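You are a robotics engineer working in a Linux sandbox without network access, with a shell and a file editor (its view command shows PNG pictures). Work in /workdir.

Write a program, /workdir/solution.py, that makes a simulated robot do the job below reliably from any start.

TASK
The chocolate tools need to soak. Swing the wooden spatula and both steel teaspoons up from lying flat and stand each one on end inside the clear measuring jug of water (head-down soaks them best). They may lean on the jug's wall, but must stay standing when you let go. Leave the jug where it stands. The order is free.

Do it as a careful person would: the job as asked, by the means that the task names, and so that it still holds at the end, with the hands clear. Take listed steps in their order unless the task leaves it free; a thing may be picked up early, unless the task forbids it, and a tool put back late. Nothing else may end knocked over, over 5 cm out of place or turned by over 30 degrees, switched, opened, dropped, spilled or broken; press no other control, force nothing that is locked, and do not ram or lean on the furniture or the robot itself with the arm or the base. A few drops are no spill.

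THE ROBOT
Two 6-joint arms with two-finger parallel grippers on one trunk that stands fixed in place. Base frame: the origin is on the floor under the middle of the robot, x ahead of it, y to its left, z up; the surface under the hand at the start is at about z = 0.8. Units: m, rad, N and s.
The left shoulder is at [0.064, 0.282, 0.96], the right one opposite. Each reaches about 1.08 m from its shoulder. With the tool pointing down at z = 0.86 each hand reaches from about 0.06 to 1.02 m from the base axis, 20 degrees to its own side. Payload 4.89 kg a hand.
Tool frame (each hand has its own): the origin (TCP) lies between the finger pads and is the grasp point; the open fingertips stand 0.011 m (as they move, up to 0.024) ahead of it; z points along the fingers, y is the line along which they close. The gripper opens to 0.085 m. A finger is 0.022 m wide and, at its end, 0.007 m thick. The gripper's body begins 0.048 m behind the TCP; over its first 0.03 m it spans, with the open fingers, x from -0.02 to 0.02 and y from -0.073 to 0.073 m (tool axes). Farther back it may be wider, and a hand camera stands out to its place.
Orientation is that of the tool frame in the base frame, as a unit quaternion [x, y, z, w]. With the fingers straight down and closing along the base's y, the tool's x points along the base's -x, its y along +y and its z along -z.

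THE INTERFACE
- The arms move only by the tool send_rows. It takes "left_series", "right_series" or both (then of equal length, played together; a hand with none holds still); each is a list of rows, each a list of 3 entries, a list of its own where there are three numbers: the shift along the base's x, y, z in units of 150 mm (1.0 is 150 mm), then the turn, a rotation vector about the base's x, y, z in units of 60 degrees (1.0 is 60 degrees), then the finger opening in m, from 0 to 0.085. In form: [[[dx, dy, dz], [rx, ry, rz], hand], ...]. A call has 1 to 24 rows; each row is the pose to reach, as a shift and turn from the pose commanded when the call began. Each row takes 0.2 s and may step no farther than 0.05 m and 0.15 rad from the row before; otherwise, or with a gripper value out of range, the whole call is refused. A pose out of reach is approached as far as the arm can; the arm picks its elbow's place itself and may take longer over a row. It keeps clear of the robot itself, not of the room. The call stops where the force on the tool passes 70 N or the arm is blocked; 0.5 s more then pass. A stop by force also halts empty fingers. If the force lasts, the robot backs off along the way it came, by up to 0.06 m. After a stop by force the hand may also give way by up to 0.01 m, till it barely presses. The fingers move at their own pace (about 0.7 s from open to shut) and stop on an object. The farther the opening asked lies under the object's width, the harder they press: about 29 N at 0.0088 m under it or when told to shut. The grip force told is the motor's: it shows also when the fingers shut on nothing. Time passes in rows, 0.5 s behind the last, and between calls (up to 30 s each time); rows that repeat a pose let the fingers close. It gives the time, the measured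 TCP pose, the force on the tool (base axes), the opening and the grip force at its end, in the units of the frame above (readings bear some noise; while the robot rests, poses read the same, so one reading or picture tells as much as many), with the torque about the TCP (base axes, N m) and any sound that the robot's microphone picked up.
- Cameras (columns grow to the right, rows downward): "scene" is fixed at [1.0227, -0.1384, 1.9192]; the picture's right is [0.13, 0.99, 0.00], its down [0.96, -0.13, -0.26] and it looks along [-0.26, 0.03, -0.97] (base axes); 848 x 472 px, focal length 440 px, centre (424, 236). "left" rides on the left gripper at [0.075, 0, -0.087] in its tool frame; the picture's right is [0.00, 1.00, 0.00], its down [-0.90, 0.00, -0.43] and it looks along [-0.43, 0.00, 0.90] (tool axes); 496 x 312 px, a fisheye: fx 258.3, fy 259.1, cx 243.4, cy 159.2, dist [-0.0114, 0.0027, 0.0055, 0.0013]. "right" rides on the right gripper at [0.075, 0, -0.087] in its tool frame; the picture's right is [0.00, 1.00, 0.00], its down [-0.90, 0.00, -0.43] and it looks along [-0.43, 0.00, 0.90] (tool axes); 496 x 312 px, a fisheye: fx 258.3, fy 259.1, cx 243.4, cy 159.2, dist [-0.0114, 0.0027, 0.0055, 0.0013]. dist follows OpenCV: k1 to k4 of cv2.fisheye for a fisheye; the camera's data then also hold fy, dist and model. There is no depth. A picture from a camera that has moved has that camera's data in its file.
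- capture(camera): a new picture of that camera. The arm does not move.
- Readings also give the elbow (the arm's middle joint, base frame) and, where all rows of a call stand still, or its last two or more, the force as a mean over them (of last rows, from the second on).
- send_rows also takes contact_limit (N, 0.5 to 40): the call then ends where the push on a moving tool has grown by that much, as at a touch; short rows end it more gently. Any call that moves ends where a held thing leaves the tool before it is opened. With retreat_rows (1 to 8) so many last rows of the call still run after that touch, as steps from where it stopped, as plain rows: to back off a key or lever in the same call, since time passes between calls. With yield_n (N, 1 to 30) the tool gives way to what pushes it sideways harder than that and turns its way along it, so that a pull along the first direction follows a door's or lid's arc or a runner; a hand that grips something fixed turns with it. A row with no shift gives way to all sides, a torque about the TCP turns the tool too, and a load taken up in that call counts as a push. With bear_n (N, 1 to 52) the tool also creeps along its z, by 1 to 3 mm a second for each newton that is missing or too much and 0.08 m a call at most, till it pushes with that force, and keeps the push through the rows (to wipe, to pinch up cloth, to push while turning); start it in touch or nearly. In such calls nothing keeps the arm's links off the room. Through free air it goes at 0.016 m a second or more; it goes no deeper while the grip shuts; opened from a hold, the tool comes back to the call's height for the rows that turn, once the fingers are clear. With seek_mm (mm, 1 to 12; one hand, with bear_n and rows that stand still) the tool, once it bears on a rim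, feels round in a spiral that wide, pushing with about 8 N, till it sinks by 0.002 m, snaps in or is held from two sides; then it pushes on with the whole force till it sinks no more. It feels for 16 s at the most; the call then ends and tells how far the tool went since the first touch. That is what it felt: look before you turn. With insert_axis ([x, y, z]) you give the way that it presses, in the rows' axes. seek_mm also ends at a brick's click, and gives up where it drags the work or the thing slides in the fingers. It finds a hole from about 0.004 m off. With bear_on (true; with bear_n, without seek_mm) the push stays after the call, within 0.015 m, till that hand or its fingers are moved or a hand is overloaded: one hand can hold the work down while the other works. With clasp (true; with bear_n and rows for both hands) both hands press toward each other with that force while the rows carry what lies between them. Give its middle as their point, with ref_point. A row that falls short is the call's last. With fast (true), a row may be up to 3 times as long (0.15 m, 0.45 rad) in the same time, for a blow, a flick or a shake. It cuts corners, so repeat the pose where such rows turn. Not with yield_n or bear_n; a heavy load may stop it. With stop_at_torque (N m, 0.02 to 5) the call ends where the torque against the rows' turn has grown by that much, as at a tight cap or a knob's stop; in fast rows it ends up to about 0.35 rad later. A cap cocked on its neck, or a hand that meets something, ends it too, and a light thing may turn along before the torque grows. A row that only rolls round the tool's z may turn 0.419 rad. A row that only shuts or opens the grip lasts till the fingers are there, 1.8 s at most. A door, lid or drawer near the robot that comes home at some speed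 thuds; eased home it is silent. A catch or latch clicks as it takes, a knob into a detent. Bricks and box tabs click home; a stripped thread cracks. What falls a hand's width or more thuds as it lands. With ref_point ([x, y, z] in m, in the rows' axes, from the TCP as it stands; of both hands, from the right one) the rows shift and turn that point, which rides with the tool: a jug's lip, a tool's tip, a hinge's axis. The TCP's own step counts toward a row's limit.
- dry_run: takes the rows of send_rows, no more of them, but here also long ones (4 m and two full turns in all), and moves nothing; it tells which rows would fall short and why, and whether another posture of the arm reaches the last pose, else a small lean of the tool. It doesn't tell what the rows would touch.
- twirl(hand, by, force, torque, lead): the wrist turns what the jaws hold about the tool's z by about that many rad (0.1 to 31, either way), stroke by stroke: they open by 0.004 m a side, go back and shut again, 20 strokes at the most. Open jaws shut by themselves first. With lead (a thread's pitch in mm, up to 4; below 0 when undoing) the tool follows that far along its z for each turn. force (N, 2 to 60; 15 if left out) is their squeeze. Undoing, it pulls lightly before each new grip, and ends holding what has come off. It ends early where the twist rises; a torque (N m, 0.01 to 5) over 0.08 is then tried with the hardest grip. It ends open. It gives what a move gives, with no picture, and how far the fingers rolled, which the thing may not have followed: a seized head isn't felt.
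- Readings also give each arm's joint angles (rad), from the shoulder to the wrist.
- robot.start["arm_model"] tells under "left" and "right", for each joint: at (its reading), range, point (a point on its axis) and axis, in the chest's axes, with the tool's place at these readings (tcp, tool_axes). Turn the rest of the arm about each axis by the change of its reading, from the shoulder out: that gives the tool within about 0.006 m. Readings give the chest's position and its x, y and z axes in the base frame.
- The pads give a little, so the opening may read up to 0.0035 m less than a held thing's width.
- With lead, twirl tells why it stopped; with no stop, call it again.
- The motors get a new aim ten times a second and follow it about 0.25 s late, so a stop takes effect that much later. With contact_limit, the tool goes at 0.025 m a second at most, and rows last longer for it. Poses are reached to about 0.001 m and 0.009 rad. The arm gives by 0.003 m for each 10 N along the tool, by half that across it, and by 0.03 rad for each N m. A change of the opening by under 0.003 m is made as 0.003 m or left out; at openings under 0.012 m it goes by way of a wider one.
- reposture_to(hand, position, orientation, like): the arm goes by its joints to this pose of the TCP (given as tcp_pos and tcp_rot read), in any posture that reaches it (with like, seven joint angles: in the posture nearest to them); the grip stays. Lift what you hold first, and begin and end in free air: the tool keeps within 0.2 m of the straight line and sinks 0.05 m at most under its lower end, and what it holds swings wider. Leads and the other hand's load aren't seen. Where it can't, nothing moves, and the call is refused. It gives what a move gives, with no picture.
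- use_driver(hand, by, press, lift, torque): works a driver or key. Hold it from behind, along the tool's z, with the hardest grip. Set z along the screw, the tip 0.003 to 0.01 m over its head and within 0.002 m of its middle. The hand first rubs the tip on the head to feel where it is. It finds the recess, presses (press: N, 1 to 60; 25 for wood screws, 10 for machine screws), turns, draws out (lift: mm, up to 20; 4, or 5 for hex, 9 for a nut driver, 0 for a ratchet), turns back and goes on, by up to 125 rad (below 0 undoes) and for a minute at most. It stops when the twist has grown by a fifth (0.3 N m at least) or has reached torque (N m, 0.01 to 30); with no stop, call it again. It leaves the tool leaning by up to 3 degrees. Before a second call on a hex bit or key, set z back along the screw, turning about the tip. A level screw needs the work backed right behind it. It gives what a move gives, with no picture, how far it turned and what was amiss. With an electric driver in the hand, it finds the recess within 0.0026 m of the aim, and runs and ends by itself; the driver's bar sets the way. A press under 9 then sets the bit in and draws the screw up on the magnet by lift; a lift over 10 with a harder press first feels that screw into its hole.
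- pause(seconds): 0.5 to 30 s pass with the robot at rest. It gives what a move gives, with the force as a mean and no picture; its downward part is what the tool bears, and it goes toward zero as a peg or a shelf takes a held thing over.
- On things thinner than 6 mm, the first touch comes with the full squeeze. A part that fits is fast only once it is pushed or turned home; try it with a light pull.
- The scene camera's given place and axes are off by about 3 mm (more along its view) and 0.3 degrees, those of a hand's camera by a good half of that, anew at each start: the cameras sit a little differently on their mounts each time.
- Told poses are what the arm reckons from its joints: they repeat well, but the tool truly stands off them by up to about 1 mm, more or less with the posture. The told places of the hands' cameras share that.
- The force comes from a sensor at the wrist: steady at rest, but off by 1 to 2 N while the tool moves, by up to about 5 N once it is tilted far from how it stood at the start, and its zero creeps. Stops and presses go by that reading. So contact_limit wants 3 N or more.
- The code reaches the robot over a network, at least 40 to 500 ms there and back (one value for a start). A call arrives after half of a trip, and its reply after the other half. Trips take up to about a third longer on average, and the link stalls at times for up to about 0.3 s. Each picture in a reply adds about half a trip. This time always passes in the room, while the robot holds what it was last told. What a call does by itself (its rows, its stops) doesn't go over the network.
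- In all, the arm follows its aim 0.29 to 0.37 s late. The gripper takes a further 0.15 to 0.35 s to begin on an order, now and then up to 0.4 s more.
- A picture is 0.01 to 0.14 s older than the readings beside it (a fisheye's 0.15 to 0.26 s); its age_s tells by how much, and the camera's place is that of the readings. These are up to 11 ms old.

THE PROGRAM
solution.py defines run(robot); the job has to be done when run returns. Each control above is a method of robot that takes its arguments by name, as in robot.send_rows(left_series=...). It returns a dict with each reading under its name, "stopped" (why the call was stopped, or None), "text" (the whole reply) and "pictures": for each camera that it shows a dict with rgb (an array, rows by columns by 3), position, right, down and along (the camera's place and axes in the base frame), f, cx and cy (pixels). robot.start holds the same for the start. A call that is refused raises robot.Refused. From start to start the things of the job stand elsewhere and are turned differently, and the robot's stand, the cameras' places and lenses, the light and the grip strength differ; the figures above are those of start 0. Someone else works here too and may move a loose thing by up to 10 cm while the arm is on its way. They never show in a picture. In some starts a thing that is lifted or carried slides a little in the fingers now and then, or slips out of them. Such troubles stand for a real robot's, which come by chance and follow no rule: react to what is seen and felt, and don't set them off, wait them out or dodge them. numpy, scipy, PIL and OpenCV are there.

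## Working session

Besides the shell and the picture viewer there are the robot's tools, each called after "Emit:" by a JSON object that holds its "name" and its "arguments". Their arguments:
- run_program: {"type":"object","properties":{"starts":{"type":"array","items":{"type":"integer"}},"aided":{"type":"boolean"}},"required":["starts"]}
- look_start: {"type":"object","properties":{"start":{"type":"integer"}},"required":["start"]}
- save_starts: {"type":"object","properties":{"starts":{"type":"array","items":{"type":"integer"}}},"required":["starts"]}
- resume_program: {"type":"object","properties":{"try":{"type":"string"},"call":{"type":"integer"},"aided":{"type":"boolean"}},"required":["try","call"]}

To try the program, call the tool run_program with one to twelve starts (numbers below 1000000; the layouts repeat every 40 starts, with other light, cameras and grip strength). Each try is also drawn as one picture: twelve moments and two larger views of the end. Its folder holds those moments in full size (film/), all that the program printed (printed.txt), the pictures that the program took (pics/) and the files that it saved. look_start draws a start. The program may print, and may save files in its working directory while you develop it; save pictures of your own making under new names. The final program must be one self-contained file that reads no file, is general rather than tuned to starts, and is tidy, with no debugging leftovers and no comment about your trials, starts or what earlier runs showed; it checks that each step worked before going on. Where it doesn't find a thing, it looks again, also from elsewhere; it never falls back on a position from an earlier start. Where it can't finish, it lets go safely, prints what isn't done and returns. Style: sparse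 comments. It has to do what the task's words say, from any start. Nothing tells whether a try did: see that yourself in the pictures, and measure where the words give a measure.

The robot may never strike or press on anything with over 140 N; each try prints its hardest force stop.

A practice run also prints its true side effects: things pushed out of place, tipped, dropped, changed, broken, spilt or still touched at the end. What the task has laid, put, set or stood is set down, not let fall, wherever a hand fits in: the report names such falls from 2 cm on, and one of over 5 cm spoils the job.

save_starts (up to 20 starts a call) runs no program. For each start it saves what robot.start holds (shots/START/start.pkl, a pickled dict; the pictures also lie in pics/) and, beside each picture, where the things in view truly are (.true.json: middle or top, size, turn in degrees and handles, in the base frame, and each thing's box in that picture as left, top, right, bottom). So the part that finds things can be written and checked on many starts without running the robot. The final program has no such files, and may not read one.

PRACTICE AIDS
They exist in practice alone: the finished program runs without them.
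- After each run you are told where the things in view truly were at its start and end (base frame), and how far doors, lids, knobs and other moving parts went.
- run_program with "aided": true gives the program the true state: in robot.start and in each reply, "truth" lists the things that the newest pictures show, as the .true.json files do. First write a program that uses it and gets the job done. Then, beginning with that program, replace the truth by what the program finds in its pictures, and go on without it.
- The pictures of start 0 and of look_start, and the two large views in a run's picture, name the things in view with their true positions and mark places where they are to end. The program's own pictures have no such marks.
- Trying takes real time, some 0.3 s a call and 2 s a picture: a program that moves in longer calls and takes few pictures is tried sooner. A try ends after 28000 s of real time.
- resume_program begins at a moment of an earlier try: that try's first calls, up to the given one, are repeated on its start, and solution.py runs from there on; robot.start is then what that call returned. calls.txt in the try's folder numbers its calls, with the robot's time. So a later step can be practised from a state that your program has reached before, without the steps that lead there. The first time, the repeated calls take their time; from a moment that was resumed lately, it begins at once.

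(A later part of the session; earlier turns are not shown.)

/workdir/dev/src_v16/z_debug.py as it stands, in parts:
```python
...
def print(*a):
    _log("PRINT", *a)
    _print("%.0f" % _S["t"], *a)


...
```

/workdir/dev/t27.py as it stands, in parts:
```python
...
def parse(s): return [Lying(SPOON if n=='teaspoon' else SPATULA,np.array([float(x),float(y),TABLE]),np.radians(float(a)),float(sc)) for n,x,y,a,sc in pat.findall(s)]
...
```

View /workdir/dev/z.png

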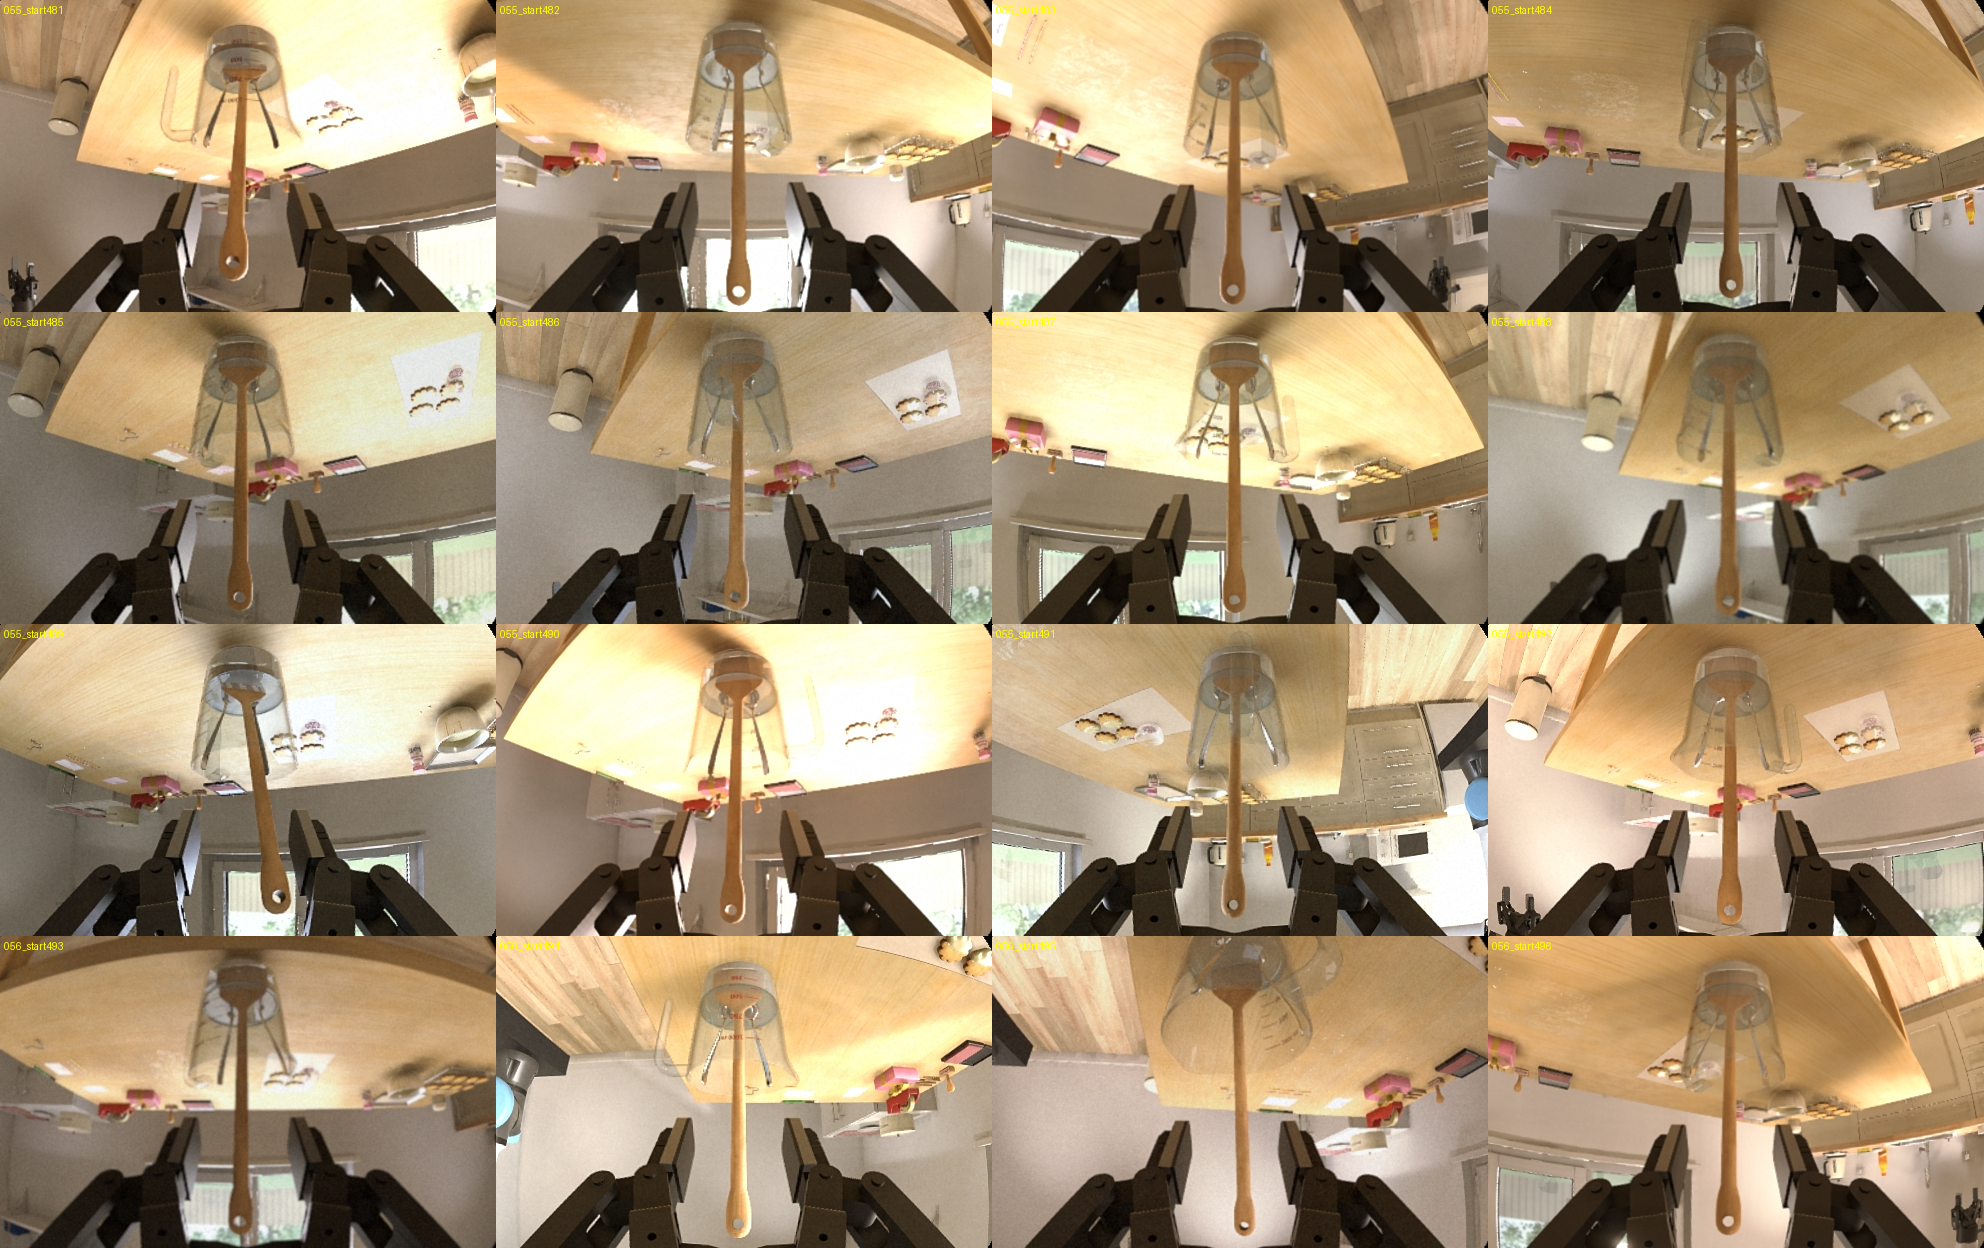

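View /workdir/dev/z2.png

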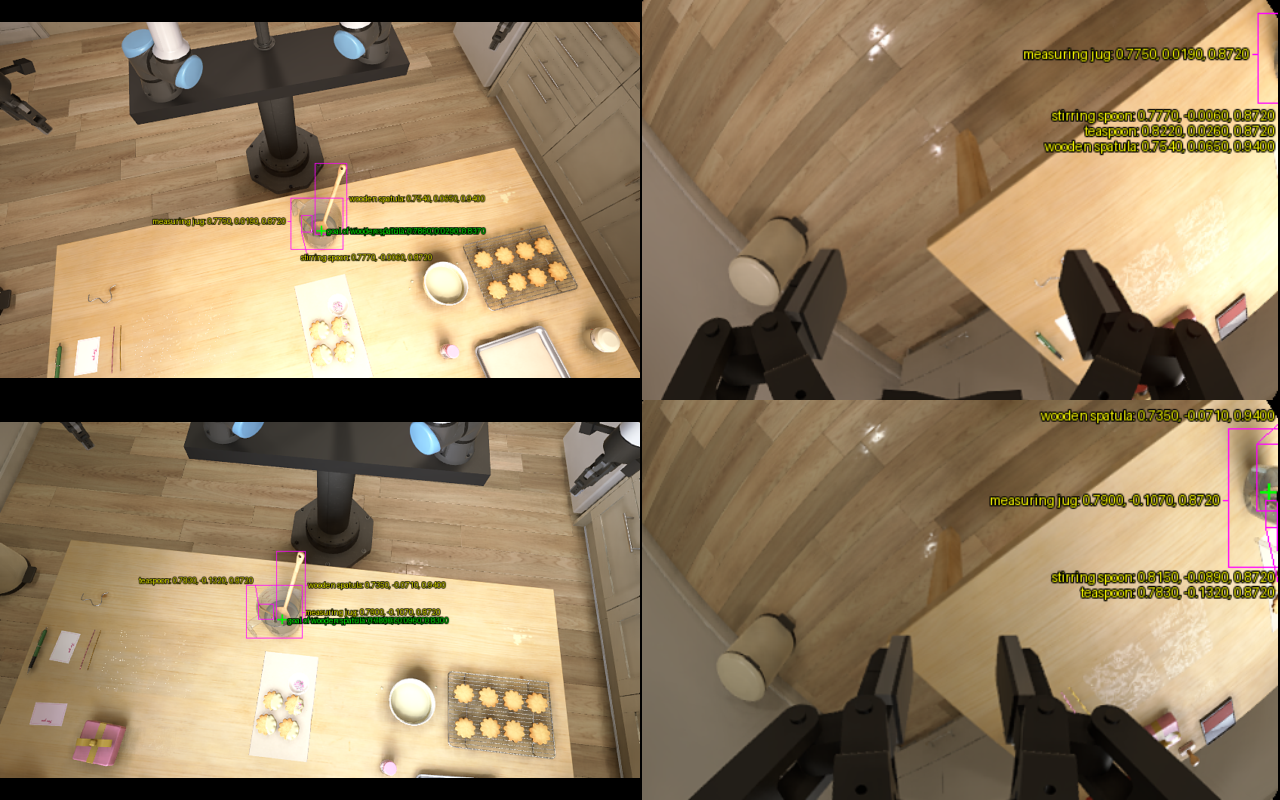

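```bash
cd /workdir; python - <<'EOF'
import ast,re,collections
s=open('solution.py').read(); t=ast.parse(s)
w=collections.Counter(re.findall(r'[A-Za-z_]\w*',s))
names=set()
for n in ast.walk(t):
    if isinstance(n,(ast.FunctionDef,ast.ClassDef)): names.add(n.name)
    elif isinstance(n,ast.Name) and isinstance(n.ctx,ast.Store): names.add(n.id)
    elif isinstance(n,ast.Attribute) and isinstance(n.ctx,ast.Store): names.add(n.attr)
    elif isinstance(n,ast.alias): names.add(n.asname or n.name)
print('unused:',[n for n in names if w[n]<2 and not n.startswith('__')])
print('long lines:',sum(len(l)>120 for l in s.split('\n')),'| file/debug use:',re.findall(r'truth|pickle|open\(|_log',s))
EOF
md5sum solution.py; cp solution.py dev/solution_final_v16.py
```

```text
unused: []
long lines: 0 | file/debug use: []
b70ae63c910408a1282cf48cd8f0a403  solution.py
```

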